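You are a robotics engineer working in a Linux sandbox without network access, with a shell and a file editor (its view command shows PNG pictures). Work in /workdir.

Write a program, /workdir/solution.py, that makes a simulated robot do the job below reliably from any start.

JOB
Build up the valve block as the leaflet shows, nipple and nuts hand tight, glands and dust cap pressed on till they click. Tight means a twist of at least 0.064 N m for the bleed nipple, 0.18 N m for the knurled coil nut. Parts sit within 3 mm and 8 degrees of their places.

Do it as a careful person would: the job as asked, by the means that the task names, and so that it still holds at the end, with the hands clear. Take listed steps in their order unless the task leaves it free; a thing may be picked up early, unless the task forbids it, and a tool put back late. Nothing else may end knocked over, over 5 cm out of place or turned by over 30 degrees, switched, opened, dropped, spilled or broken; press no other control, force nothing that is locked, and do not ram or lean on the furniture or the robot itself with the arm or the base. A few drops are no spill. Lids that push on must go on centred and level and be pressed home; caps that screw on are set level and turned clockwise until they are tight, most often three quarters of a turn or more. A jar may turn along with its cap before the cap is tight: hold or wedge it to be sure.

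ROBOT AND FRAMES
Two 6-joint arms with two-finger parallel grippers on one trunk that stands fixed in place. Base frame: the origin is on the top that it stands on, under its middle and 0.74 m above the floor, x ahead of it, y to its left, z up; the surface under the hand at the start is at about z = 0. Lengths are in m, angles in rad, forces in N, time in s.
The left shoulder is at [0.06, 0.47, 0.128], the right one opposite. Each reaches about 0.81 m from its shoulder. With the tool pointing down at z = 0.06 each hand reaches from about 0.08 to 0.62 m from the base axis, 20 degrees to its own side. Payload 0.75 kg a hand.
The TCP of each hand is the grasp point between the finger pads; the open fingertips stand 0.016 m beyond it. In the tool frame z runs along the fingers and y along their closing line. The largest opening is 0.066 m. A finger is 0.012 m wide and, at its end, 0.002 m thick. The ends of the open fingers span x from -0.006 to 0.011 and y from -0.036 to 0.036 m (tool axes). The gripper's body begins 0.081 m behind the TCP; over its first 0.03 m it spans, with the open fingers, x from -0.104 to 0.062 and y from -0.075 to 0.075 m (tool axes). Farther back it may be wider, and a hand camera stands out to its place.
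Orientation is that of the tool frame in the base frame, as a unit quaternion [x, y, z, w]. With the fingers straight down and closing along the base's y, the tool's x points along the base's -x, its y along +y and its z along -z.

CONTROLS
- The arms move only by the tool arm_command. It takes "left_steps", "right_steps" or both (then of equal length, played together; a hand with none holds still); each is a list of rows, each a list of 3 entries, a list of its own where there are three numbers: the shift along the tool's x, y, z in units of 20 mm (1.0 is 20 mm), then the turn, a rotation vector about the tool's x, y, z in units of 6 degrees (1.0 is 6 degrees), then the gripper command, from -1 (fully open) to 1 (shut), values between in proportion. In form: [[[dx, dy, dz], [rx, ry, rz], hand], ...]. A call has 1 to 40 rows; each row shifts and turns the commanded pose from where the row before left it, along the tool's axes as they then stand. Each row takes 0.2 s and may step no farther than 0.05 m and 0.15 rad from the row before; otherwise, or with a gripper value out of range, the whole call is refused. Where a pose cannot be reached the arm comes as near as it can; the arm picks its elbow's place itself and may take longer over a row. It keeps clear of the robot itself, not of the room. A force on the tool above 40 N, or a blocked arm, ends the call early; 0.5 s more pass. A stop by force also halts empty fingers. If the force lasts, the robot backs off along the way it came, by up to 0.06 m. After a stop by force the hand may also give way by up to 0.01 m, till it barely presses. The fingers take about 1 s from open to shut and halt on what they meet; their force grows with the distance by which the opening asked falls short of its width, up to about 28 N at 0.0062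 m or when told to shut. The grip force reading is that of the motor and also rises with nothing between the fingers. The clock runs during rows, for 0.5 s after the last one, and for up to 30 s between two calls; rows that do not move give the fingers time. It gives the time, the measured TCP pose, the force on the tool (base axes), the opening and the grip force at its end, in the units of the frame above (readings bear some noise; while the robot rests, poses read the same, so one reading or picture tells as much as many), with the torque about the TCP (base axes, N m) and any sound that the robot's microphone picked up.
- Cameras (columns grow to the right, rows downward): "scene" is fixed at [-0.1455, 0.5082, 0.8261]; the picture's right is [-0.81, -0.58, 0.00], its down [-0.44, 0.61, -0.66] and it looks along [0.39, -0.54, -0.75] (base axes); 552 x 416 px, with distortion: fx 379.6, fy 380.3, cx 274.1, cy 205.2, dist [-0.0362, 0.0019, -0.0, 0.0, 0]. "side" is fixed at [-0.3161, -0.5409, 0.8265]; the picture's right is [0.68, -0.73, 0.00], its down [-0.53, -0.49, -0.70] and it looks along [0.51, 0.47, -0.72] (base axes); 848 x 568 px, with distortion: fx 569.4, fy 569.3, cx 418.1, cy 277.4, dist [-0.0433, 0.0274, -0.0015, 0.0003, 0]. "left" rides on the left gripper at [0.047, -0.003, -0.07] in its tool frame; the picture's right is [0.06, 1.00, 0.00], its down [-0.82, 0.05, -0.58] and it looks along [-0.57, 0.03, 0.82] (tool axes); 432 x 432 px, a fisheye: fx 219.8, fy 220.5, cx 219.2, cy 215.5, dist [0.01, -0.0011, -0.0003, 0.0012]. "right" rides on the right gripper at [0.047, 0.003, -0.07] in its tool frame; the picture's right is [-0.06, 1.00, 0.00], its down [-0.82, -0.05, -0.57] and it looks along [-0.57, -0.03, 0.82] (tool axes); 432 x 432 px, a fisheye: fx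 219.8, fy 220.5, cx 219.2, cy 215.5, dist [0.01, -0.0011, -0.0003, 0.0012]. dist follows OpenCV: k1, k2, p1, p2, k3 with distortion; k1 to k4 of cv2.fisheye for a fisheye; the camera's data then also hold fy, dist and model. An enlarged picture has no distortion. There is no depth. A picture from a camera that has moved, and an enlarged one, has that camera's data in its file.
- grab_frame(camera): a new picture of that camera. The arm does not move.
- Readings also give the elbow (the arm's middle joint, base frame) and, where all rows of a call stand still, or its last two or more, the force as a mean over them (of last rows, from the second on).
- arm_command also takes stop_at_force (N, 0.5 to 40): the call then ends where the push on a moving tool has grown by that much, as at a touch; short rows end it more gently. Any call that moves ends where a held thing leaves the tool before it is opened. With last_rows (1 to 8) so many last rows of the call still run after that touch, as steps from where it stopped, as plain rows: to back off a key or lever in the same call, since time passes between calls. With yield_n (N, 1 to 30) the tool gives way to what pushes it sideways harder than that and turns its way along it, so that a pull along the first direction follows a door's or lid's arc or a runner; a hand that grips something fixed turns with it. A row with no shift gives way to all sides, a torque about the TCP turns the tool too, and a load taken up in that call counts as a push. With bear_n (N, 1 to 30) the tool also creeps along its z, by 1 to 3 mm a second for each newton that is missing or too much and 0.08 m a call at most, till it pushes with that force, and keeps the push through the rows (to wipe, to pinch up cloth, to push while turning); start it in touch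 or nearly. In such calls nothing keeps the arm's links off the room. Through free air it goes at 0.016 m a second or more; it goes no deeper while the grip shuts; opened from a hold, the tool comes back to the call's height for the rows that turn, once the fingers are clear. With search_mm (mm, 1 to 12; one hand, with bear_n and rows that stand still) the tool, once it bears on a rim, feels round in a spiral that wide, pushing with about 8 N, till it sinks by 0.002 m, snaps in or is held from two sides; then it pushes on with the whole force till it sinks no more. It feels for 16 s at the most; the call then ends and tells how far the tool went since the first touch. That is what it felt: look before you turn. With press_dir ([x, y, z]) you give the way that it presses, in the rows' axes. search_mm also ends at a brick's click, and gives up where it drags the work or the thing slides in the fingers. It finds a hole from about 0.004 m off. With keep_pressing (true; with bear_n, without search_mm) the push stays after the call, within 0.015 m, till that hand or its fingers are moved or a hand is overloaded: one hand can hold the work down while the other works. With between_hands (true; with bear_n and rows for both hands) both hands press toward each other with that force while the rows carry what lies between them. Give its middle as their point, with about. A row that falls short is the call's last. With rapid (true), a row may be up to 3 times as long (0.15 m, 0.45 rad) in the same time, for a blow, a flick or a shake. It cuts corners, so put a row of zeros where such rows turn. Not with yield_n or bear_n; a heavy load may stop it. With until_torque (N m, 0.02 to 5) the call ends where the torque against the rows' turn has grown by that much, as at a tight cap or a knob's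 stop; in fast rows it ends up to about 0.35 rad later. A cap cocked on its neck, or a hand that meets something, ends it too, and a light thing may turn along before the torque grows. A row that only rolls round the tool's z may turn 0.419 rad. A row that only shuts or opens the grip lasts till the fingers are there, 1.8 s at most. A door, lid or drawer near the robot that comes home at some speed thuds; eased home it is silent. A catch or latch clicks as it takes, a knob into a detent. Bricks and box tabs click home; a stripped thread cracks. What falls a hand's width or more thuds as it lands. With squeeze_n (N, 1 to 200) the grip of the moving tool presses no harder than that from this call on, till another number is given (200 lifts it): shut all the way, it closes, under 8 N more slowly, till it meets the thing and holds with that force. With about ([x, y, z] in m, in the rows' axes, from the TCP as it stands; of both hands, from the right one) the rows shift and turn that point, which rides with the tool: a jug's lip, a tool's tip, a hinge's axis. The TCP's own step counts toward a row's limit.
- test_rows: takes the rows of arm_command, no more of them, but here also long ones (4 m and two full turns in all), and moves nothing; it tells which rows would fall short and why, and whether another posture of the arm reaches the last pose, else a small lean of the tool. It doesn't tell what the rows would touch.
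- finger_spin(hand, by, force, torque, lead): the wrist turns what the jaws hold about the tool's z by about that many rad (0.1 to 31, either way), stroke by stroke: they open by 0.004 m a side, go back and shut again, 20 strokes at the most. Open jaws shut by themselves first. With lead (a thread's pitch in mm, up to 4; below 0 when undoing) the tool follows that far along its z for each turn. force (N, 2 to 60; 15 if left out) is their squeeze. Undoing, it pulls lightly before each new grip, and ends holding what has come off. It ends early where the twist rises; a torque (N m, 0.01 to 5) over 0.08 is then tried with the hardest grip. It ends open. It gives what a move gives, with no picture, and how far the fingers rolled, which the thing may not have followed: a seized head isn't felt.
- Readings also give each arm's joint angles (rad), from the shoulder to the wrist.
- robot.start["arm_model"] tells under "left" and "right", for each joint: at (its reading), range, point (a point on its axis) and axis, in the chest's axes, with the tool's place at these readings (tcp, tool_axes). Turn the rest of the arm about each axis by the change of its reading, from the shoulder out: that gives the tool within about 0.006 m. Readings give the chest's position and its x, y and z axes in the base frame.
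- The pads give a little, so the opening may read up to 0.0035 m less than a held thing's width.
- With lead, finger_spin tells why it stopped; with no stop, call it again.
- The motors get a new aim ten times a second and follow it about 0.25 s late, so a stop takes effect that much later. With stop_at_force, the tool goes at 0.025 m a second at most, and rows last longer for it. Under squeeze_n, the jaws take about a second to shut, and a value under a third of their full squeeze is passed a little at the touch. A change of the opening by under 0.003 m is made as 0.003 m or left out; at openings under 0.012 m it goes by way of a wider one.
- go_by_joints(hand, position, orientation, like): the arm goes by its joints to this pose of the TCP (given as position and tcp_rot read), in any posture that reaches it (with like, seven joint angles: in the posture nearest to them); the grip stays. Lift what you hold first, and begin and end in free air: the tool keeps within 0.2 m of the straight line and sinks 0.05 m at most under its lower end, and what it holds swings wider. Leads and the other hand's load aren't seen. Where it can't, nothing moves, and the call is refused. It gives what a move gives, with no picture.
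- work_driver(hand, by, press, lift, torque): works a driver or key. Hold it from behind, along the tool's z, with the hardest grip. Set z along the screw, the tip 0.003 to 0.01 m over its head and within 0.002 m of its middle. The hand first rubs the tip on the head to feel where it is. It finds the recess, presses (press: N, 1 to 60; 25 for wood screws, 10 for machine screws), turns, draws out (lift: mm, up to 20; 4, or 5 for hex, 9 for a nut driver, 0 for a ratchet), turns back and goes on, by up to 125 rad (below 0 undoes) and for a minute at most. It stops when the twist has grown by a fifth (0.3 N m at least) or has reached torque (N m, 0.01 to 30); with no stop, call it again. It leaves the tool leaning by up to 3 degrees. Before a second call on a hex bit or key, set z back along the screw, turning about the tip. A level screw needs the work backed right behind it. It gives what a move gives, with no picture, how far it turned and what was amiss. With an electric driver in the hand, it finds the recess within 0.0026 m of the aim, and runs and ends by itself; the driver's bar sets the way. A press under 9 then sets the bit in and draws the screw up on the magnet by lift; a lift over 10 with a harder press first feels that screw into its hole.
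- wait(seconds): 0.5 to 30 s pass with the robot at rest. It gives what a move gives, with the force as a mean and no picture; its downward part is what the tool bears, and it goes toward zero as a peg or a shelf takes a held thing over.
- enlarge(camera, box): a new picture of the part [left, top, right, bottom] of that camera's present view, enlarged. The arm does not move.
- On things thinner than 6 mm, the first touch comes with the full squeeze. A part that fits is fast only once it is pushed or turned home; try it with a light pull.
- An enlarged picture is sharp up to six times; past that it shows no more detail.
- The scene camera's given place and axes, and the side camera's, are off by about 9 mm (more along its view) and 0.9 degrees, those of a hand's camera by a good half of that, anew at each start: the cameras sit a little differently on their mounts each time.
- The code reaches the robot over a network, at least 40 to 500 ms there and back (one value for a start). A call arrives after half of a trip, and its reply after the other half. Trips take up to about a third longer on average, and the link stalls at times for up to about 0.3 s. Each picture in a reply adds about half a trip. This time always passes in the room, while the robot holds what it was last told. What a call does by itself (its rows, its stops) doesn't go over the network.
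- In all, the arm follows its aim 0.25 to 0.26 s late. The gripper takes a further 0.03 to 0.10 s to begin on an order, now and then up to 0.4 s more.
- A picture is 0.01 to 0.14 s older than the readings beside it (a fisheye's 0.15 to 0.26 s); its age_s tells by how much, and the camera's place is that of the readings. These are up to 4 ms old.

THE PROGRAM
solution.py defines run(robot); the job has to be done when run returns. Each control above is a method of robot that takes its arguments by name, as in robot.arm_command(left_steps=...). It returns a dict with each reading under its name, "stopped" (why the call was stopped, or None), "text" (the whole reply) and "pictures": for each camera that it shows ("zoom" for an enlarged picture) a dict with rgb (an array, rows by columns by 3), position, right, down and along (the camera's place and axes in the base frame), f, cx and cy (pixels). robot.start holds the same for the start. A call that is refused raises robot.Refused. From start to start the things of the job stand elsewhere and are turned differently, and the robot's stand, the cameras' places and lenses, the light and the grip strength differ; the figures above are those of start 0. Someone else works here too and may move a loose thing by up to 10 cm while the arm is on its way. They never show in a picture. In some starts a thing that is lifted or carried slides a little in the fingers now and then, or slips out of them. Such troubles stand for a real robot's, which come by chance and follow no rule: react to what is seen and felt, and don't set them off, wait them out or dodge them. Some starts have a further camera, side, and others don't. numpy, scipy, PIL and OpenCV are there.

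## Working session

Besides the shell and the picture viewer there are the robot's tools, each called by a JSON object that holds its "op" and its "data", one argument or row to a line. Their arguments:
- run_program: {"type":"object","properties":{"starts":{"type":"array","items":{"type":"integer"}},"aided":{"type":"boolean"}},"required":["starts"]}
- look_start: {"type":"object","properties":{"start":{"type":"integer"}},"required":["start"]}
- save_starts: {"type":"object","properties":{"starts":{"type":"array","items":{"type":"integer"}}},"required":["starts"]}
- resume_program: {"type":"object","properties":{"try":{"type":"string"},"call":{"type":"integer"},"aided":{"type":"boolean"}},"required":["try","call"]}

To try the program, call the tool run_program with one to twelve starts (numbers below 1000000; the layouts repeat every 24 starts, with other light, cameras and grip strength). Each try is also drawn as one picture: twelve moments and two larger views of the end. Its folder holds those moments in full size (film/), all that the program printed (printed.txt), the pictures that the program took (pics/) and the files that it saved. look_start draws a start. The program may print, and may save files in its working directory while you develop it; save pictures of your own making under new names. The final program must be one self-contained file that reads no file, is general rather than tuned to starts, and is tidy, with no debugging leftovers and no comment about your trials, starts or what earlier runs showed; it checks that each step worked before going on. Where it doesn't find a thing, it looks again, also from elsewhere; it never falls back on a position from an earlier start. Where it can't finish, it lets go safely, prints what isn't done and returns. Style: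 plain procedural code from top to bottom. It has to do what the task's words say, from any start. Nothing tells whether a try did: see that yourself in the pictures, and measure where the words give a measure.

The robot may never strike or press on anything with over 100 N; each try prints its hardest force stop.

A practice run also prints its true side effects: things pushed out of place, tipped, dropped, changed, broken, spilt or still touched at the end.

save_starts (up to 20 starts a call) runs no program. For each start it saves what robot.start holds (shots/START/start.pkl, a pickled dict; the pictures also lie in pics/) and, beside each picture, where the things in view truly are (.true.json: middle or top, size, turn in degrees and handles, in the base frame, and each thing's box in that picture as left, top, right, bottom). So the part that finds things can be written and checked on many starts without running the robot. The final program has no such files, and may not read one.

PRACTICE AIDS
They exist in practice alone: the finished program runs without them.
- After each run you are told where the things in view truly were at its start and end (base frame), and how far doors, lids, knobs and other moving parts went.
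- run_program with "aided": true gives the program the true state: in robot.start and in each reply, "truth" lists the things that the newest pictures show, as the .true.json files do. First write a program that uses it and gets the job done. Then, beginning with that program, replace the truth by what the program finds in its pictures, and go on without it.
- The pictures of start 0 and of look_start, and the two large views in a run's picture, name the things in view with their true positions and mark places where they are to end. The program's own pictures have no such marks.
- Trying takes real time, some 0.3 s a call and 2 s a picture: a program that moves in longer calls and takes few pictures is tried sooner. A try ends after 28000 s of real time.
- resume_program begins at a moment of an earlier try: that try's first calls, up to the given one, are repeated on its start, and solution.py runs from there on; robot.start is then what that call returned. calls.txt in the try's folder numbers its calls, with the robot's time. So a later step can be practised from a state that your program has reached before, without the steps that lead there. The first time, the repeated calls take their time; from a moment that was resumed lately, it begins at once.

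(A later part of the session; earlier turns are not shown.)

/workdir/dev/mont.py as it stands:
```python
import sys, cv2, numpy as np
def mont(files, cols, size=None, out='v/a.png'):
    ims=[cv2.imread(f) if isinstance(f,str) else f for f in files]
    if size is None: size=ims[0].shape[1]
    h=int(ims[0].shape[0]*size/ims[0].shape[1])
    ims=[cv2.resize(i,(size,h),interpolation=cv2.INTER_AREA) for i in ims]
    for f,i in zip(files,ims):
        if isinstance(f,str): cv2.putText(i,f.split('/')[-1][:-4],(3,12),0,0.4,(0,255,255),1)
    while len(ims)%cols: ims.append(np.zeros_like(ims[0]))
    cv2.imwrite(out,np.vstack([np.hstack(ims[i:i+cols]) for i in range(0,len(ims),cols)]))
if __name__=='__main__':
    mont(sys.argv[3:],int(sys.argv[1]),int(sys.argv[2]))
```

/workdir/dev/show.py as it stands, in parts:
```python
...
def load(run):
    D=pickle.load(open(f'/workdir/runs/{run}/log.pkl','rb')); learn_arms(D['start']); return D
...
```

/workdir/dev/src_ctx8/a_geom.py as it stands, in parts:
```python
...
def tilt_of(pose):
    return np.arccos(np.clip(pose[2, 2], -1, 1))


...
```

{"op": "run_program", "data": {
  "starts": [24,25,26,27,28,29,30,31,32,33,34,35],
  "aided": true
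}}

```text
start 24: the program ran to its end; ended at 2193 s after 1029 calls; force stops 0; side effects: none; picture: runs/018_start24/film.png
truly, at the start (base frame, m): piston middle [0.083, 0.174, 0.025], turned -103.0 degrees; piston middle [0.069, 0.245, 0.025], turned -79.0 degrees; valve plunger middle [0.283, 0.318, 0.035], turned -111.0 degrees; coil seal middle [0.295, -0.215, 0.033], turned -83.0 degrees; solenoid coil middle [0.255, -0.061, 0.02], turned -88.0 degrees; valve plunger middle [0.269, 0.281, 0.035], turned -111.0 degrees; coil seal middle [0.302, -0.27, 0.033], turned -83.0 degrees; solenoid coil middle [0.199, -0.264, 0.02], turned -93.0 degrees; valve plunger middle [0.254, 0.243, 0.035], turned -111.0 degrees; coil seal middle [0.308, -0.326, 0.033], turned -83.0 degrees; solenoid coil middle [0.14, -0.347, 0.02], turned -58.0 degrees; piston gland middle [0.115, 0.108, 0.009], turned -82.0 degrees; piston gland middle [0.141, 0.284, 0.009], turned -67.0 degrees; bleed nipple middle [0.24, 0.206, 0.037], turned -111.0 degrees; dust cap middle [0.076, 0.287, 0.008], turned -119.0 degrees; knurled coil nut middle [0.128, -0.256, 0.011], turned -117.0 degrees
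truly, at the end (base frame, m): piston middle [0.15, 0.041, 0.043], turned -29.0 degrees; piston middle [0.15, -0.013, 0.043], turned -19.0 degrees; valve plunger middle [0.2, 0.043, 0.089], turned -147.0 degrees; coil seal middle [0.2, 0.043, 0.053], turned -118.0 degrees; solenoid coil middle [0.255, -0.061, 0.02], turned -88.0 degrees; valve plunger middle [0.2, -0.015, 0.089], turned -144.0 degrees; coil seal middle [0.2, -0.073, 0.053], turned -86.0 degrees; solenoid coil middle [0.199, -0.264, 0.02], turned -93.0 degrees; valve plunger middle [0.2, -0.073, 0.089], turned -34.0 degrees; coil seal middle [0.2, -0.015, 0.053], turned -22.0 degrees; solenoid coil middle [0.14, -0.347, 0.02], turned -58.0 degrees; piston gland middle [0.15, -0.013, 0.052], turned -66.0 degrees; piston gland middle [0.15, 0.041, 0.052], turned -156.0 degrees; bleed nipple middle [0.15, -0.071, 0.057], turned 180.0 degrees; dust cap middle [0.15, -0.071, 0.07], turned -102.0 degrees; knurled coil nut middle [0.128, -0.256, 0.011], turned -117.0 degrees
coil: it is not where it seemed to lie
coil: it is not where it seemed to lie
coil: it is not where it seemed to lie
coil: it is not where it seemed to lie
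coil: it is not where it seemed to lie
coil: it is not where it seemed to lie
coil: it is not where it seemed to lie
coil: it is not where it seemed to lie
coil: it is not where it seemed to lie
coil: it is not where it seemed to lie
Giving up: the coil could not be fitted
Not fitted: coil, coil, coil, nut, nut, nut.

start 25: the program ran to its end; ended at 1793 s after 1054 calls; force stops 0; side effects: none; picture: runs/018_start25/film.png
truly, at the start (base frame, m): piston middle [0.086, 0.133, 0.025], turned -62.0 degrees; piston middle [0.025, 0.112, 0.025], turned -126.0 degrees; valve plunger middle [0.265, 0.19, 0.035], turned -60.0 degrees; coil seal middle [0.212, -0.266, 0.033], turned -89.0 degrees; solenoid coil middle [0.043, -0.089, 0.02], turned -124.0 degrees; valve plunger middle [0.285, 0.155, 0.035], turned -60.0 degrees; coil seal middle [0.213, -0.322, 0.033], turned -89.0 degrees; solenoid coil middle [0.194, -0.172, 0.02], turned -126.0 degrees; valve plunger middle [0.305, 0.121, 0.035], turned -60.0 degrees; coil seal middle [0.214, -0.378, 0.033], turned -89.0 degrees; solenoid coil middle [0.124, -0.261, 0.02], turned -92.0 degrees; piston gland middle [0.174, 0.179, 0.009], turned -71.0 degrees; piston gland middle [0.076, 0.195, 0.009], turned -86.0 degrees; bleed nipple middle [0.325, 0.086, 0.037], turned -60.0 degrees; dust cap middle [0.012, 0.22, 0.008], turned -72.0 degrees; knurled coil nut middle [0.131, -0.16, 0.011], turned -96.0 degrees
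truly, at the end (base frame, m): piston middle [0.15, 0.041, 0.043], turned -78.0 degrees; piston middle [0.15, -0.013, 0.043], turned -156.0 degrees; valve plunger middle [0.2, -0.073, 0.089], turned -70.0 degrees; coil seal middle [0.2, 0.043, 0.052], turned -167.0 degrees; solenoid coil middle [0.204, -0.072, 0.075], turned -89.0 degrees; valve plunger middle [0.2, -0.015, 0.089], turned -75.0 degrees; coil seal middle [0.2, -0.015, 0.052], turned -166.0 degrees; solenoid coil middle [0.206, -0.015, 0.075], turned -90.0 degrees; valve plunger middle [0.2, 0.043, 0.089], turned -72.0 degrees; coil seal middle [0.2, -0.073, 0.052], turned -135.0 degrees; solenoid coil middle [0.206, 0.043, 0.075], turned -90.0 degrees; piston gland middle [0.15, 0.041, 0.052], turned -71.0 degrees; piston gland middle [0.15, -0.013, 0.052], turned -70.0 degrees; bleed nipple middle [0.15, -0.071, 0.057], turned -107.0 degrees; dust cap middle [0.15, -0.071, 0.07], turned -11.0 degrees; knurled coil nut middle [0.2, -0.015, 0.106], turned 101.0 degrees
All parts are fitted.

start 26: the simulator could not run this start; take another

start 27: the program ran to its end; ended at 1682 s after 1014 calls; force stops 0; side effects: none; picture: runs/018_start27/film.png
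truly, at the start (base frame, m): piston middle [0.197, -0.099, 0.025], turned 68.0 degrees; piston middle [0.265, -0.308, 0.025], turned 54.0 degrees; valve plunger middle [0.044, -0.271, 0.035], turned 107.0 degrees; coil seal middle [0.066, 0.217, 0.033], turned 127.0 degrees; solenoid coil middle [0.195, 0.091, 0.02], turned 63.0 degrees; valve plunger middle [0.032, -0.233, 0.035], turned 107.0 degrees; coil seal middle [0.032, 0.261, 0.033], turned 127.0 degrees; solenoid coil middle [0.272, 0.077, 0.02], turned 94.0 degrees; valve plunger middle [0.021, -0.194, 0.035], turned 107.0 degrees; coil seal middle [-0.002, 0.305, 0.033], turned 127.0 degrees; solenoid coil middle [0.169, 0.251, 0.02], turned 67.0 degrees; piston gland middle [0.264, -0.209, 0.009], turned 104.0 degrees; piston gland middle [0.155, -0.247, 0.009], turned 52.0 degrees; bleed nipple middle [0.009, -0.156, 0.037], turned 107.0 degrees; dust cap middle [0.252, -0.361, 0.008], turned 129.0 degrees; knurled coil nut middle [0.137, 0.164, 0.011], turned 79.0 degrees
truly, at the end (base frame, m): piston middle [0.15, -0.037, 0.043], turned 99.0 degrees; piston middle [0.15, -0.091, 0.043], turned 69.0 degrees; valve plunger middle [0.1, 0.023, 0.089], turned 104.0 degrees; coil seal middle [0.1, 0.023, 0.052], turned 154.0 degrees; solenoid coil middle [0.096, -0.093, 0.075], turned 91.0 degrees; valve plunger middle [0.1, -0.035, 0.089], turned 94.0 degrees; coil seal middle [0.101, -0.093, 0.052], turned 144.0 degrees; solenoid coil middle [0.095, -0.035, 0.075], turned 88.0 degrees; valve plunger middle [0.1, -0.093, 0.089], turned 90.0 degrees; coil seal middle [0.1, -0.035, 0.052], turned -160.0 degrees; solenoid coil middle [0.095, 0.023, 0.075], turned 89.0 degrees; piston gland middle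 [0.15, -0.091, 0.052], turned 120.0 degrees; piston gland middle [0.15, -0.037, 0.052], turned 37.0 degrees; bleed nipple middle [0.15, 0.021, 0.057], turned 60.0 degrees; dust cap middle [0.15, 0.021, 0.07], turned 138.0 degrees; knurled coil nut middle [0.1, -0.093, 0.106], turned -97.0 degrees
All parts are fitted.

start 28: the simulator could not run this start; take another

start 29: the program ran to its end; ended at 1782 s after 1068 calls; force stops 0; side effects: none; picture: runs/018_start29/film.png
truly, at the start (base frame, m): piston middle [0.238, -0.115, 0.025], turned 111.0 degrees; piston middle [0.314, -0.226, 0.025], turned 105.0 degrees; valve plunger middle [0.003, -0.244, 0.035], turned 82.0 degrees; coil seal middle [-0.059, 0.158, 0.033], turned 78.0 degrees; solenoid coil middle [0.2, 0.005, 0.02], turned 95.0 degrees; valve plunger middle [0.008, -0.204, 0.035], turned 82.0 degrees; coil seal middle [-0.047, 0.212, 0.033], turned 78.0 degrees; solenoid coil middle [0.098, 0.189, 0.02], turned 72.0 degrees; valve plunger middle [0.014, -0.165, 0.035], turned 82.0 degrees; coil seal middle [-0.035, 0.267, 0.033], turned 78.0 degrees; solenoid coil middle [0.191, 0.291, 0.02], turned 74.0 degrees; piston gland middle [0.136, -0.232, 0.009], turned 74.0 degrees; piston gland middle [0.205, -0.216, 0.009], turned 88.0 degrees; bleed nipple middle [0.019, -0.125, 0.037], turned 82.0 degrees; dust cap middle [0.121, -0.331, 0.008], turned 71.0 degrees; knurled coil nut middle [0.205, 0.179, 0.011], turned 95.0 degrees
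truly, at the end (base frame, m): piston middle [0.15, -0.091, 0.043], turned 111.0 degrees; piston middle [0.15, -0.037, 0.043], turned 135.0 degrees; coil seal middle [0.1, 0.023, 0.052], turned 77.0 degrees; solenoid coil middle [0.095, -0.092, 0.075], turned 90.0 degrees; coil seal middle [0.1, -0.093, 0.052], turned 119.0 degrees; solenoid coil middle [0.095, -0.036, 0.075], turned 90.0 degrees; valve plunger middle [0.1, 0.023, 0.089], turned 66.0 degrees; coil seal middle [0.1, -0.035, 0.052], turned -178.0 degrees; solenoid coil middle [0.095, 0.024, 0.075], turned 90.0 degrees; piston gland middle [0.15, -0.037, 0.052], turned 74.0 degrees; piston gland middle [0.15, -0.091, 0.052], turned 102.0 degrees; bleed nipple middle [0.15, 0.021, 0.057], turned 59.0 degrees; dust cap middle [0.15, 0.021, 0.07], turned 30.0 degrees; knurled coil nut middle [0.1, -0.035, 0.106], turned -78.0 degrees; knurled coil nut middle [0.1, -0.093, 0.106], turned -96.0 degrees; knurled coil nut middle [0.1, 0.023, 0.106], turned -132.0 degrees
All parts are fitted.

start 30: the program ran to its end; ended at 2066 s after 1071 calls; force stops 0; side effects: none; picture: runs/018_start30/film.png
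truly, at the start (base frame, m): piston middle [-0.002, 0.152, 0.025], turned -97.0 degrees; piston middle [0.065, 0.208, 0.025], turned -110.0 degrees; valve plunger middle [0.325, 0.195, 0.035], turned -89.0 degrees; coil seal middle [0.336, -0.148, 0.033], turned -98.0 degrees; solenoid coil middle [0.116, -0.145, 0.02], turned -126.0 degrees; valve plunger middle [0.325, 0.155, 0.035], turned -89.0 degrees; coil seal middle [0.327, -0.203, 0.033], turned -98.0 degrees; solenoid coil middle [0.204, -0.202, 0.02], turned -99.0 degrees; valve plunger middle [0.326, 0.115, 0.035], turned -89.0 degrees; coil seal middle [0.319, -0.259, 0.033], turned -98.0 degrees; solenoid coil middle [0.196, -0.28, 0.02], turned -89.0 degrees; piston gland middle [0.24, 0.137, 0.009], turned -56.0 degrees; piston gland middle [0.15, 0.163, 0.009], turned -60.0 degrees; bleed nipple middle [0.327, 0.075, 0.037], turned -89.0 degrees; dust cap middle [-0.003, 0.295, 0.008], turned -85.0 degrees; knurled coil nut middle [0.06, -0.06, 0.011], turned -75.0 degrees
truly, at the end (base frame, m): piston middle [0.15, -0.013, 0.043], turned -99.0 degrees; piston middle [0.15, 0.041, 0.043], turned -35.0 degrees; valve plunger middle [0.2, -0.073, 0.089], turned -111.0 degrees; coil seal middle [0.2, 0.043, 0.052], turned -118.0 degrees; solenoid coil middle [0.205, -0.074, 0.075], turned -92.0 degrees; valve plunger middle [0.2, -0.015, 0.089], turned -103.0 degrees; coil seal middle [0.2, -0.015, 0.052], turned -161.0 degrees; solenoid coil middle [0.205, -0.015, 0.075], turned -90.0 degrees; valve plunger middle [0.2, 0.043, 0.089], turned -108.0 degrees; coil seal middle [0.201, -0.073, 0.052], turned -67.0 degrees; solenoid coil middle [0.205, 0.042, 0.075], turned -94.0 degrees; piston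 gland middle [0.15, -0.013, 0.052], turned -41.0 degrees; piston gland middle [0.15, 0.041, 0.052], turned -75.0 degrees; bleed nipple middle [0.15, -0.071, 0.057], turned -120.0 degrees; dust cap middle [0.15, -0.071, 0.07], turned -2.0 degrees; knurled coil nut middle [0.2, -0.073, 0.106], turned 123.0 degrees
All parts are fitted.

start 31: the program ran to its end; ended at 1768 s after 1078 calls; force stops 0; side effects: none; picture: runs/018_start31/film.png
truly, at the start (base frame, m): piston middle [0.308, -0.08, 0.025], turned 104.0 degrees; piston middle [0.225, -0.109, 0.025], turned 114.0 degrees; valve plunger middle [0.066, -0.267, 0.035], turned 88.0 degrees; coil seal middle [0.04, 0.123, 0.033], turned 106.0 degrees; solenoid coil middle [0.29, 0.063, 0.02], turned 112.0 degrees; valve plunger middle [0.068, -0.227, 0.035], turned 88.0 degrees; coil seal middle [0.024, 0.177, 0.033], turned 106.0 degrees; solenoid coil middle [0.214, 0.16, 0.02], turned 53.0 degrees; valve plunger middle [0.069, -0.187, 0.035], turned 88.0 degrees; coil seal middle [0.009, 0.231, 0.033], turned 106.0 degrees; solenoid coil middle [0.168, 0.361, 0.02], turned 64.0 degrees; piston gland middle [0.166, -0.178, 0.009], turned 115.0 degrees; piston gland middle [0.173, -0.251, 0.009], turned 77.0 degrees; bleed nipple middle [0.07, -0.147, 0.037], turned 88.0 degrees; dust cap middle [0.144, -0.324, 0.008], turned 55.0 degrees; knurled coil nut middle [0.361, 0.194, 0.011], turned 95.0 degrees
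truly, at the end (base frame, m): piston middle [0.2, -0.041, 0.043], turned 104.0 degrees; piston middle [0.2, 0.013, 0.043], turned -157.0 degrees; valve plunger middle [0.15, 0.073, 0.089], turned 63.0 degrees; coil seal middle [0.15, 0.073, 0.052], turned 135.0 degrees; solenoid coil middle [0.145, -0.044, 0.075], turned 90.0 degrees; valve plunger middle [0.15, -0.043, 0.089], turned 79.0 degrees; coil seal middle [0.15, -0.043, 0.052], turned -167.0 degrees; solenoid coil middle [0.145, 0.073, 0.075], turned 90.0 degrees; valve plunger middle [0.15, 0.015, 0.089], turned 70.0 degrees; coil seal middle [0.15, 0.015, 0.052], turned 180.0 degrees; solenoid coil middle [0.145, 0.016, 0.075], turned 89.0 degrees; piston gland middle [0.2, 0.013, 0.052], turned 130.0 degrees; piston gland middle [0.2, -0.041, 0.052], turned 48.0 degrees; bleed nipple middle [0.2, 0.071, 0.057], turned 60.0 degrees; dust cap middle [0.2, 0.071, 0.07], turned 166.0 degrees; knurled coil nut middle [0.15, 0.015, 0.106], turned -127.0 degrees
coil: the fingers missed it
All parts are fitted.

start 32: the program ran to its end; ended at 1965 s after 1090 calls; force stops 0; side effects: none; picture: runs/018_start32/film.png
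truly, at the start (base frame, m): piston middle [0.053, 0.109, 0.025], turned -123.0 degrees; piston middle [0.075, 0.224, 0.025], turned -108.0 degrees; valve plunger middle [0.326, 0.185, 0.035], turned -95.0 degrees; coil seal middle [0.283, -0.13, 0.033], turned -91.0 degrees; solenoid coil middle [0.06, -0.112, 0.02], turned -114.0 degrees; valve plunger middle [0.322, 0.145, 0.035], turned -95.0 degrees; coil seal middle [0.282, -0.186, 0.033], turned -91.0 degrees; solenoid coil middle [0.144, -0.205, 0.02], turned -106.0 degrees; valve plunger middle [0.319, 0.105, 0.035], turned -95.0 degrees; coil seal middle [0.281, -0.242, 0.033], turned -91.0 degrees; solenoid coil middle [0.118, -0.32, 0.02], turned -104.0 degrees; piston gland middle [0.124, 0.164, 0.009], turned -57.0 degrees; piston gland middle [0.206, 0.264, 0.009], turned -61.0 degrees; bleed nipple middle [0.315, 0.066, 0.037], turned -95.0 degrees; dust cap middle [0.188, 0.2, 0.008], turned -60.0 degrees; knurled coil nut middle [-0.024, -0.119, 0.011], turned -101.0 degrees
truly, at the end (base frame, m): piston middle [0.15, -0.013, 0.043], turned -153.0 degrees; piston middle [0.15, 0.041, 0.043], turned -33.0 degrees; valve plunger middle [0.2, -0.073, 0.089], turned -130.0 degrees; coil seal middle [0.199, -0.073, 0.052], turned -123.0 degrees; solenoid coil middle [0.206, -0.015, 0.075], turned -89.0 degrees; valve plunger middle [0.2, -0.015, 0.089], turned -115.0 degrees; coil seal middle [0.201, 0.043, 0.052], turned -121.0 degrees; solenoid coil middle [0.206, 0.043, 0.075], turned -93.0 degrees; valve plunger middle [0.2, 0.043, 0.089], turned -114.0 degrees; coil seal middle [0.2, -0.015, 0.052], turned -107.0 degrees; solenoid coil middle [0.205, -0.074, 0.075], turned -92.0 degrees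; piston gland middle [0.15, 0.041, 0.052], turned -58.0 degrees; piston gland middle [0.15, -0.013, 0.052], turned -47.0 degrees; bleed nipple middle [0.15, -0.071, 0.057], turned -120.0 degrees; dust cap middle [0.15, -0.071, 0.07], turned -31.0 degrees; knurled coil nut middle [0.2, -0.073, 0.106], turned -24.0 degrees
coil: it has been moved
All parts are fitted.

start 33: the program ran to its end; ended at 2088 s after 1124 calls; force stops 0; side effects: none; picture: runs/018_start33/film.png
truly, at the start (base frame, m): piston middle [0.014, 0.149, 0.025], turned -67.0 degrees; piston middle [0.06, 0.205, 0.025], turned -113.0 degrees; valve plunger middle [0.27, 0.194, 0.035], turned -84.0 degrees; coil seal middle [0.273, -0.25, 0.033], turned -100.0 degrees; solenoid coil middle [0.161, -0.184, 0.02], turned -91.0 degrees; valve plunger middle [0.274, 0.155, 0.035], turned -84.0 degrees; coil seal middle [0.263, -0.306, 0.033], turned -100.0 degrees; solenoid coil middle [0.106, -0.255, 0.02], turned -80.0 degrees; valve plunger middle [0.278, 0.115, 0.035], turned -84.0 degrees; coil seal middle [0.253, -0.361, 0.033], turned -100.0 degrees; solenoid coil middle [0.108, -0.334, 0.02], turned -67.0 degrees; piston gland middle [0.19, 0.137, 0.009], turned -79.0 degrees; piston gland middle [0.256, 0.265, 0.009], turned -107.0 degrees; bleed nipple middle [0.282, 0.075, 0.037], turned -84.0 degrees; dust cap middle [0.066, 0.321, 0.008], turned -112.0 degrees; knurled coil nut middle [0.169, -0.263, 0.011], turned -90.0 degrees
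truly, at the end (base frame, m): piston middle [0.15, -0.013, 0.043], turned -53.0 degrees; piston middle [0.15, 0.041, 0.043], turned -81.0 degrees; valve plunger middle [0.2, -0.015, 0.089], turned -100.0 degrees; coil seal middle [0.2, 0.043, 0.052], turned -120.0 degrees; solenoid coil middle [0.205, 0.043, 0.075], turned -92.0 degrees; valve plunger middle [0.2, -0.073, 0.089], turned -93.0 degrees; coil seal middle [0.2, -0.015, 0.052], turned -164.0 degrees; solenoid coil middle [0.206, -0.015, 0.075], turned -91.0 degrees; valve plunger middle [0.2, 0.043, 0.089], turned -81.0 degrees; coil seal middle [0.2, -0.073, 0.052], turned -71.0 degrees; solenoid coil middle [0.205, -0.073, 0.075], turned -91.0 degrees; piston gland middle [0.15, -0.013, 0.052], turned -93.0 degrees; piston gland middle [0.15, 0.041, 0.052], turned -168.0 degrees; bleed nipple middle [0.15, -0.071, 0.057], turned -121.0 degrees; dust cap middle [0.15, -0.071, 0.07], turned -67.0 degrees; knurled coil nut middle [0.2, -0.015, 0.106], turned 111.0 degrees
All parts are fitted.

start 34: the program ran to its end; ended at 2309 s after 1145 calls; force stops 0; side effects: none; picture: runs/018_start34/film.png
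truly, at the start (base frame, m): piston middle [0.105, 0.088, 0.025], turned -104.0 degrees; piston middle [0.017, 0.161, 0.025], turned -86.0 degrees; valve plunger middle [0.247, 0.283, 0.035], turned -103.0 degrees; coil seal middle [0.382, -0.219, 0.033], turned -123.0 degrees; solenoid coil middle [0.249, -0.099, 0.02], turned -94.0 degrees; valve plunger middle [0.238, 0.244, 0.035], turned -103.0 degrees; coil seal middle [0.352, -0.266, 0.033], turned -123.0 degrees; solenoid coil middle [0.192, -0.279, 0.02], turned -97.0 degrees; valve plunger middle [0.229, 0.205, 0.035], turned -103.0 degrees; coil seal middle [0.321, -0.313, 0.033], turned -123.0 degrees; solenoid coil middle [0.116, -0.231, 0.02], turned -75.0 degrees; piston gland middle [0.086, 0.189, 0.009], turned -73.0 degrees; piston gland middle [0.115, 0.273, 0.009], turned -87.0 degrees; bleed nipple middle [0.219, 0.166, 0.037], turned -103.0 degrees; dust cap middle [0.16, 0.205, 0.008], turned -97.0 degrees; knurled coil nut middle [0.048, -0.083, 0.011], turned -94.0 degrees
truly, at the end (base frame, m): piston middle [0.15, -0.013, 0.043], turned -74.0 degrees; piston middle [0.15, 0.041, 0.043], turned 10.0 degrees; valve plunger middle [0.2, -0.073, 0.089], turned -132.0 degrees; coil seal middle [0.2, -0.073, 0.052], turned -93.0 degrees; solenoid coil middle [0.205, -0.073, 0.075], turned -91.0 degrees; valve plunger middle [0.2, -0.015, 0.089], turned -99.0 degrees; coil seal middle [0.2, 0.043, 0.052], turned -123.0 degrees; solenoid coil middle [0.205, 0.043, 0.075], turned -91.0 degrees; valve plunger middle [0.2, 0.043, 0.089], turned -103.0 degrees; coil seal middle [0.2, -0.015, 0.052], turned -125.0 degrees; solenoid coil middle [0.206, -0.015, 0.075], turned -93.0 degrees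; piston gland middle [0.15, 0.041, 0.052], turned -73.0 degrees; piston gland middle [0.15, -0.013, 0.052], turned -31.0 degrees; bleed nipple middle [0.15, -0.071, 0.057], turned -180.0 degrees; dust cap middle [0.15, -0.071, 0.07], turned -74.0 degrees; knurled coil nut middle [0.2, -0.073, 0.106], turned 102.0 degrees
gland: stopped in row 6 (left hand): the held thing left the tool; the commanded pose is now the measured one
gland: stopped in row 7 (left hand): the held thing left the tool; the commanded pose is now the measured one
All parts are fitted.

start 35: the simulator could not run this start; take another
```

```bash
cd /workdir; ls runs | grep 018; ls runs/018_start26 runs/018_start28 2>&1 | head; cd dev; python3 - <<'E'
from show import *
D=load('018_start24')
n=0
for l in D['log']:
    if l['what']=='found':
        print(l['call'],'found',len(l['parts']),[(p['kind'],(p['pose'][:2,3]*1000).round().tolist(),p.get('fell')) for p in l['parts'] if p['kind']=='coil' or p.get('fell')])
    if l['what']=='candidate' and l['kind']=='coil' and n<14: n+=1; print('   cand',l['call'],l['foot']*1000,'%.2f %.2f'%(l['match'],l['share']))
    if l['what']=='rest': print('  rest',l['call'],l['kind'],l['pose'][:3,3]*1000,'%.0f %.2f %.2f'%(np.degrees(tilt_of(l['pose'])),l['colours'],l['edges']))
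E
```

```text
018_start24
018_start25
018_start26
018_start27
018_start28
018_start29
018_start30
018_start31
018_start32
018_start33
018_start34
018_start35
runs/018_start26:
pics
printed.txt
solution.py

runs/018_start28:
pics
printed.txt
solution.py
   cand 69 [251.  -64.5   0. ] 0.66 0.73
69 found 16 [('coil', [253.0, -66.0], None)]
94 found 18 [('coil', [-130.0, 333.0], True), ('coil', [-85.0, 360.0], True), ('coil', [-130.0, 141.0], True)]
  rest 618 coil [-110.9  369.9   19.1] 90 0.12 0.05
   cand 652 [251.  -64.5   0. ] 0.67 0.75
652 found 6 [('coil', [253.0, -66.0], True), ('coil', [197.0, -27.0], True), ('coil', [185.0, -90.0], True)]
  rest 659 coil [259.7 -28.8  19.1] 90 0.18 0.04
693 found 6 [('coil', [-88.0, 357.0], True), ('coil', [-130.0, 141.0], True), ('coil', [-130.0, 462.0], True)]
  rest 700 coil [-103.2  365.6   19.1] 90 0.20 0.15
   cand 734 [252.5 -64.5   0. ] 0.86 0.76
734 found 6 [('coil', [252.0, -63.0], True), ('coil', [287.0, -69.0], True), ('coil', [-82.0, 51.0], True)]
  rest 741 coil [253.8 -37.1  19.1] 90 0.17 0.05
775 found 6 [('coil', [467.0, 87.0], True), ('coil', [467.0, 117.0], True), ('coil', [467.0, -69.0], True)]
  rest 782 coil [493.1 111.9   0. ] 0 0.06 0.16
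   cand 816 [252.5 -63.    0. ] 0.68 0.69
816 found 6 [('coil', [252.0, -64.0], True), ('coil', [-130.0, 90.0], True), ('coil', [-82.0, 417.0], True)]
  rest 823 coil [284.8 -64.3  19.1] 90 0.17 0.03
   cand 857 [252.5 -63.    0. ] 0.82 0.75
857 found 6 [('coil', [253.0, -65.0], True), ('coil', [467.0, 126.0], True), ('coil', [467.0, -3.0], True)]
  rest 865 coil [284.4 -43.7  19.1] 90 0.17 0.07
   cand 899 [251.  -64.5   0. ] 0.66 0.73
899 found 6 [('coil', [252.0, -66.0], True), ('coil', [-130.0, 108.0], True), ('coil', [-94.0, 48.0], True)]
  rest 907 coil [288.7 -56.6  19.1] 90 0.19 0.03
   cand 941 [252.5 -63.    0. ] 0.69 0.75
941 found 6 [('coil', [252.0, -63.0], True), ('coil', [-121.0, 63.0], True), ('coil', [-130.0, 90.0], True)]
  rest 949 coil [267.8 -70.   19.1] 90 0.20 0.06
   cand 983 [251. -63.   0.] 0.68 0.73
983 found 6 [('coil', [252.0, -66.0], True), ('coil', [467.0, 120.0], True), ('coil', [467.0, -216.0], True)]
  rest 991 coil [273.7 -64.6  19.1] 90 0.19 0.04
1025 found 6 [('coil', [-130.0, 123.0], True), ('coil', [-130.0, 462.0], True), ('coil', [-7.0, -351.0], True)]
```

```bash
cd /workdir && for s in 26 28 35; do echo $s $(ls runs/018_start$s/pics | wc -l) $(cat runs/018_start$s/printed.txt | wc -c); done; ls runs/018_start25/pics | wc -l; cd dev; python3 - <<'E'
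from show import *
from mont import mont
D=load('018_start24')
P=[l['picture']['rgb'][...,::-1] for l in D['log'] if l['what']=='survey'][:12]
mont(P,4,400)
E
```

```text
26 262 0
28 300 252
35 280 25
270
```

View /workdir/v/a.png

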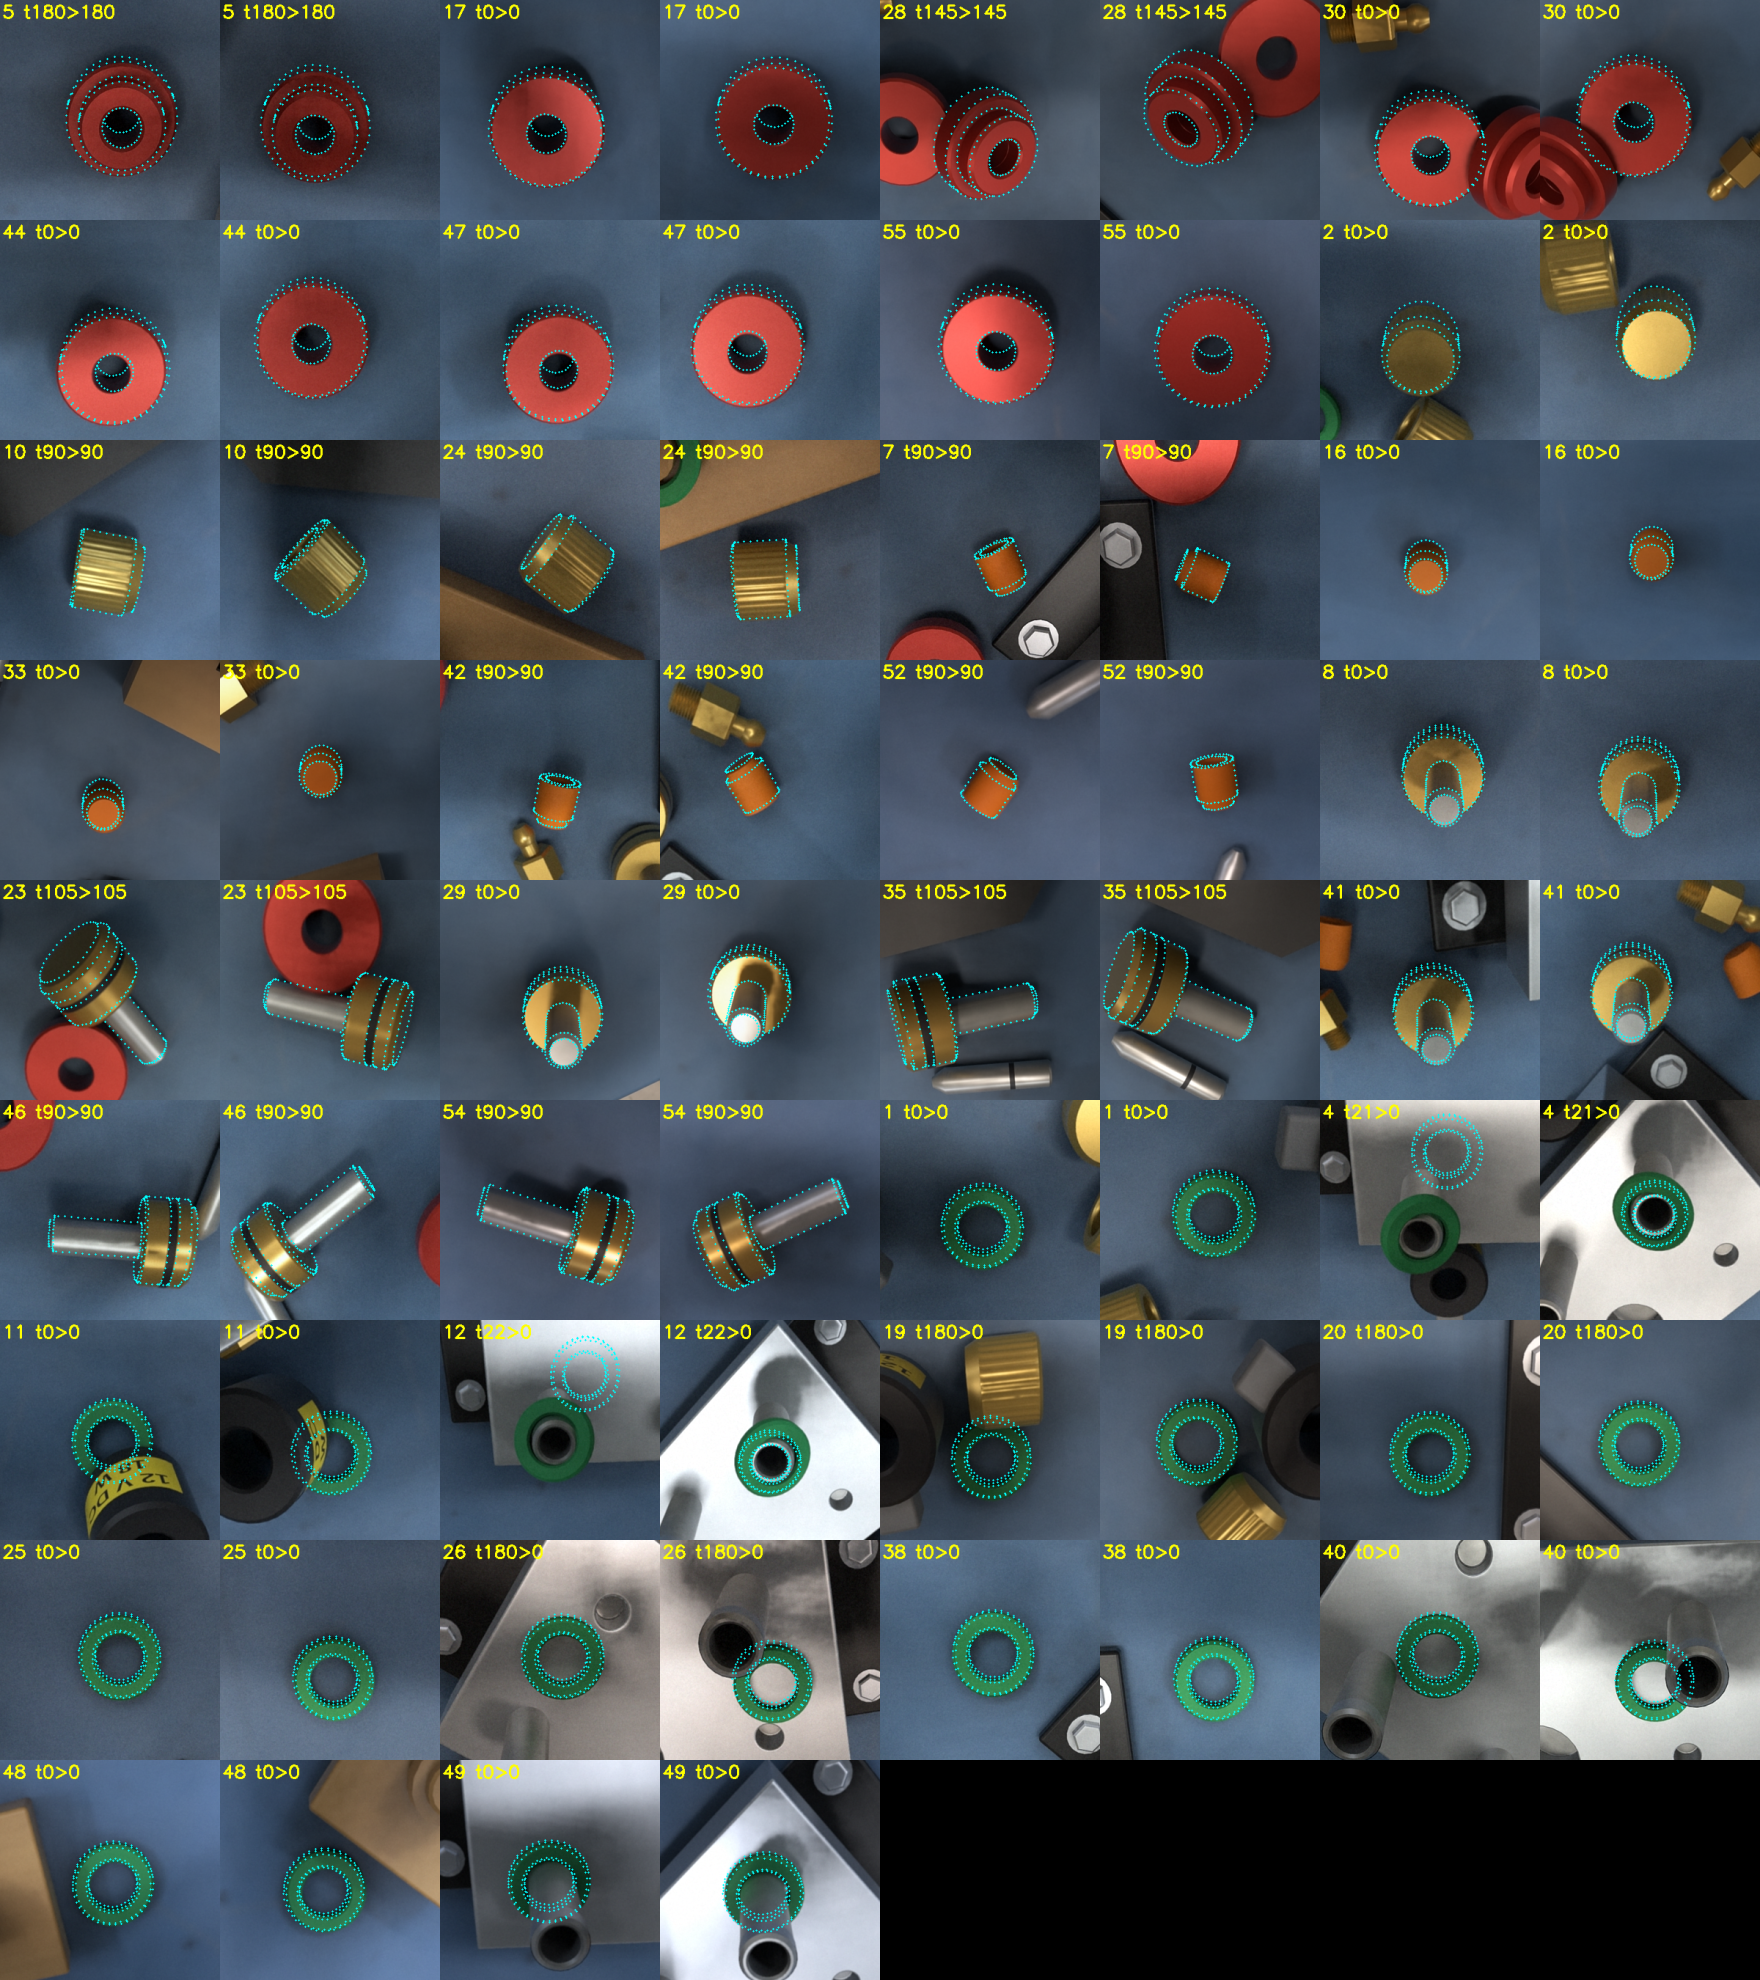

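```bash
cd /workdir && cat dev/mont.py; cat runs/018_start28/printed.txt runs/018_start35/printed.txt; ls -la v/a.png dev/v 2>&1; ls -lt runs/018_start26/pics | head -4;  ls -lt runs/018_start28/pics | head -3; ls -lt runs/018_start35/pics | head -3; ls -ltr runs/018_start26/pics | head -3; ls -ltr runs/018_start28/pics | head -3; ls -ltr runs/018_start35/pics | head -3; ls -l --time-style=full-iso runs/018_start*/log.pkl
```

```text
import sys, cv2, numpy as np
def mont(files, cols, size=None, out='v/a.png'):
    ims=[cv2.imread(f) if isinstance(f,str) else f for f in files]
    if size is None: size=ims[0].shape[1]
    h=int(ims[0].shape[0]*size/ims[0].shape[1])
    ims=[cv2.resize(i,(size,h),interpolation=cv2.INTER_AREA) for i in ims]
    for f,i in zip(files,ims):
        if isinstance(f,str): cv2.putText(i,f.split('/')[-1][:-4],(3,12),0,0.4,(0,255,255),1)
    while len(ims)%cols: ims.append(np.zeros_like(ims[0]))
    cv2.imwrite(out,np.vstack([np.hstack(ims[i:i+cols]) for i in range(0,len(ims),cols)]))
if __name__=='__main__':
    mont(sys.argv[3:],int(sys.argv[1]),int(sys.argv[2]))
piston: stopped in row 4 (left hand): the held thing left the tool; the commanded pose is now the measured one
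nipple: stopped in row 2 (left hand): the held thing left the tool; the commanded pose is now the measured one
nipple: the fingers missed it
gland: it has been moved
ls: cannot access 'dev/v': No such file or directory
-rw-r--r-- 1 agent agent 4395311 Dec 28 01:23 v/a.png
total 33304
-rw-r--r-- 1 agent agent    271 Jan  1  1970 000_left.json
-rw-r--r-- 1 agent agent 236635 Jan  1  1970 000_left.png
-rw-r--r-- 1 agent agent    274 Jan  1  1970 000_right.json
total 38320
-rw-r--r-- 1 agent agent    271 Jan  1  1970 000_left.json
-rw-r--r-- 1 agent agent 287729 Jan  1  1970 000_left.png
total 38276
-rw-r--r-- 1 agent agent    270 Jan  1  1970 000_left.json
-rw-r--r-- 1 agent agent 270885 Jan  1  1970 000_left.png
total 33304
-rw-r--r-- 1 agent agent 284687 Jan  1  1970 988_zoom.png
-rw-r--r-- 1 agent agent    197 Jan  1  1970 988_zoom.json
total 38320
-rw-r--r-- 1 agent agent 240375 Jan  1  1970 933_zoom.png
-rw-r--r-- 1 agent agent    196 Jan  1  1970 933_zoom.json
total 38276
-rw-r--r-- 1 agent agent 264421 Jan  1  1970 946_zoom.png
-rw-r--r-- 1 agent agent    200 Jan  1  1970 946_zoom.json
-rw-r--r-- 1 agent agent 164598223 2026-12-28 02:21:44.066118946 +0000 runs/018_start24/log.pkl
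-rw-r--r-- 1 agent agent  82932075 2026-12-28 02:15:43.502105768 +0000 runs/018_start25/log.pkl
-rw-r--r-- 1 agent agent  81659104 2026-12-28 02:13:28.926100849 +0000 runs/018_start27/log.pkl
-rw-r--r-- 1 agent agent  81877457 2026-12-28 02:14:44.718103619 +0000 runs/018_start29/log.pkl
-rw-r--r-- 1 agent agent  81922508 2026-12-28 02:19:31.546114103 +0000 runs/018_start30/log.pkl
-rw-r--r-- 1 agent agent  92572896 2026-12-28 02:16:41.362107882 +0000 runs/018_start31/log.pkl
-rw-r--r-- 1 agent agent  92632000 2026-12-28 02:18:37.370112122 +0000 runs/018_start32/log.pkl
-rw-r--r-- 1 agent agent  82156340 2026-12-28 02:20:46.210116831 +0000 runs/018_start33/log.pkl
-rw-r--r-- 1 agent agent 103529100 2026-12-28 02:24:30.770125039 +0000 runs/018_start34/log.pkl
```

```bash
cd /workdir && free -m; nproc; cat /sys/fs/cgroup/memory.max /sys/fs/cgroup/memory.peak /sys/fs/cgroup/memory.events 2>&1; df -h /workdir | tail -1; du -sh runs; ls runs/018_start26/pics | sed 's/_.*//' | sort -n | tail -2;  ls runs/018_start28/pics | sed 's/_.*//' | sort -n | tail -1; ls runs/018_start35/pics | sed 's/_.*//' | sort -n | tail -1; ls -l --time-style=full-iso -d runs/018_start{26,28,35}/*; python3 - <<'E'
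import sys; sys.path.insert(0,'dev')
from show import *
from mont import mont
D=load('018_start24')
P=[l['picture']['rgb'][...,::-1] for l in D['log'] if l['what']=='survey'][:12]
mont(P,4,400)
E
```

```text
               total        used        free      shared  buff/cache   available
Mem:            3984         375        3189          13         655        3609
Swap:              0           0           0
2
cat: /sys/fs/cgroup/memory.max: No such file or directory
cat: /sys/fs/cgroup/memory.peak: No such file or directory
cat: /sys/fs/cgroup/memory.events: No such file or directory
/dev/vda        252G  6.4G   75G   8% /
4.4G	runs
988
988
1056
946
drwxr-xr-x 2 agent agent  12288 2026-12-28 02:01:16.090695042 +0000 runs/018_start26/pics
-rw-r--r-- 1 agent agent      0 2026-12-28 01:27:30.152567307 +0000 runs/018_start26/printed.txt
-rw-r--r-- 1 agent agent 104336 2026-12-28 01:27:29.615093339 +0000 runs/018_start26/solution.py
drwxr-xr-x 2 agent agent  12288 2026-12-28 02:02:39.368363568 +0000 runs/018_start28/pics
-rw-r--r-- 1 agent agent    252 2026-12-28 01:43:48.090035761 +0000 runs/018_start28/printed.txt
-rw-r--r-- 1 agent agent 104336 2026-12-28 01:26:50.570725796 +0000 runs/018_start28/solution.py
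drwxr-xr-x 2 agent agent  12288 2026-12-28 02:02:29.449702519 +0000 runs/018_start35/pics
-rw-r--r-- 1 agent agent     25 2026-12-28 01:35:39.974017921 +0000 runs/018_start35/printed.txt
-rw-r--r-- 1 agent agent 104336 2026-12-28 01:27:24.196938562 +0000 runs/018_start35/solution.py
```

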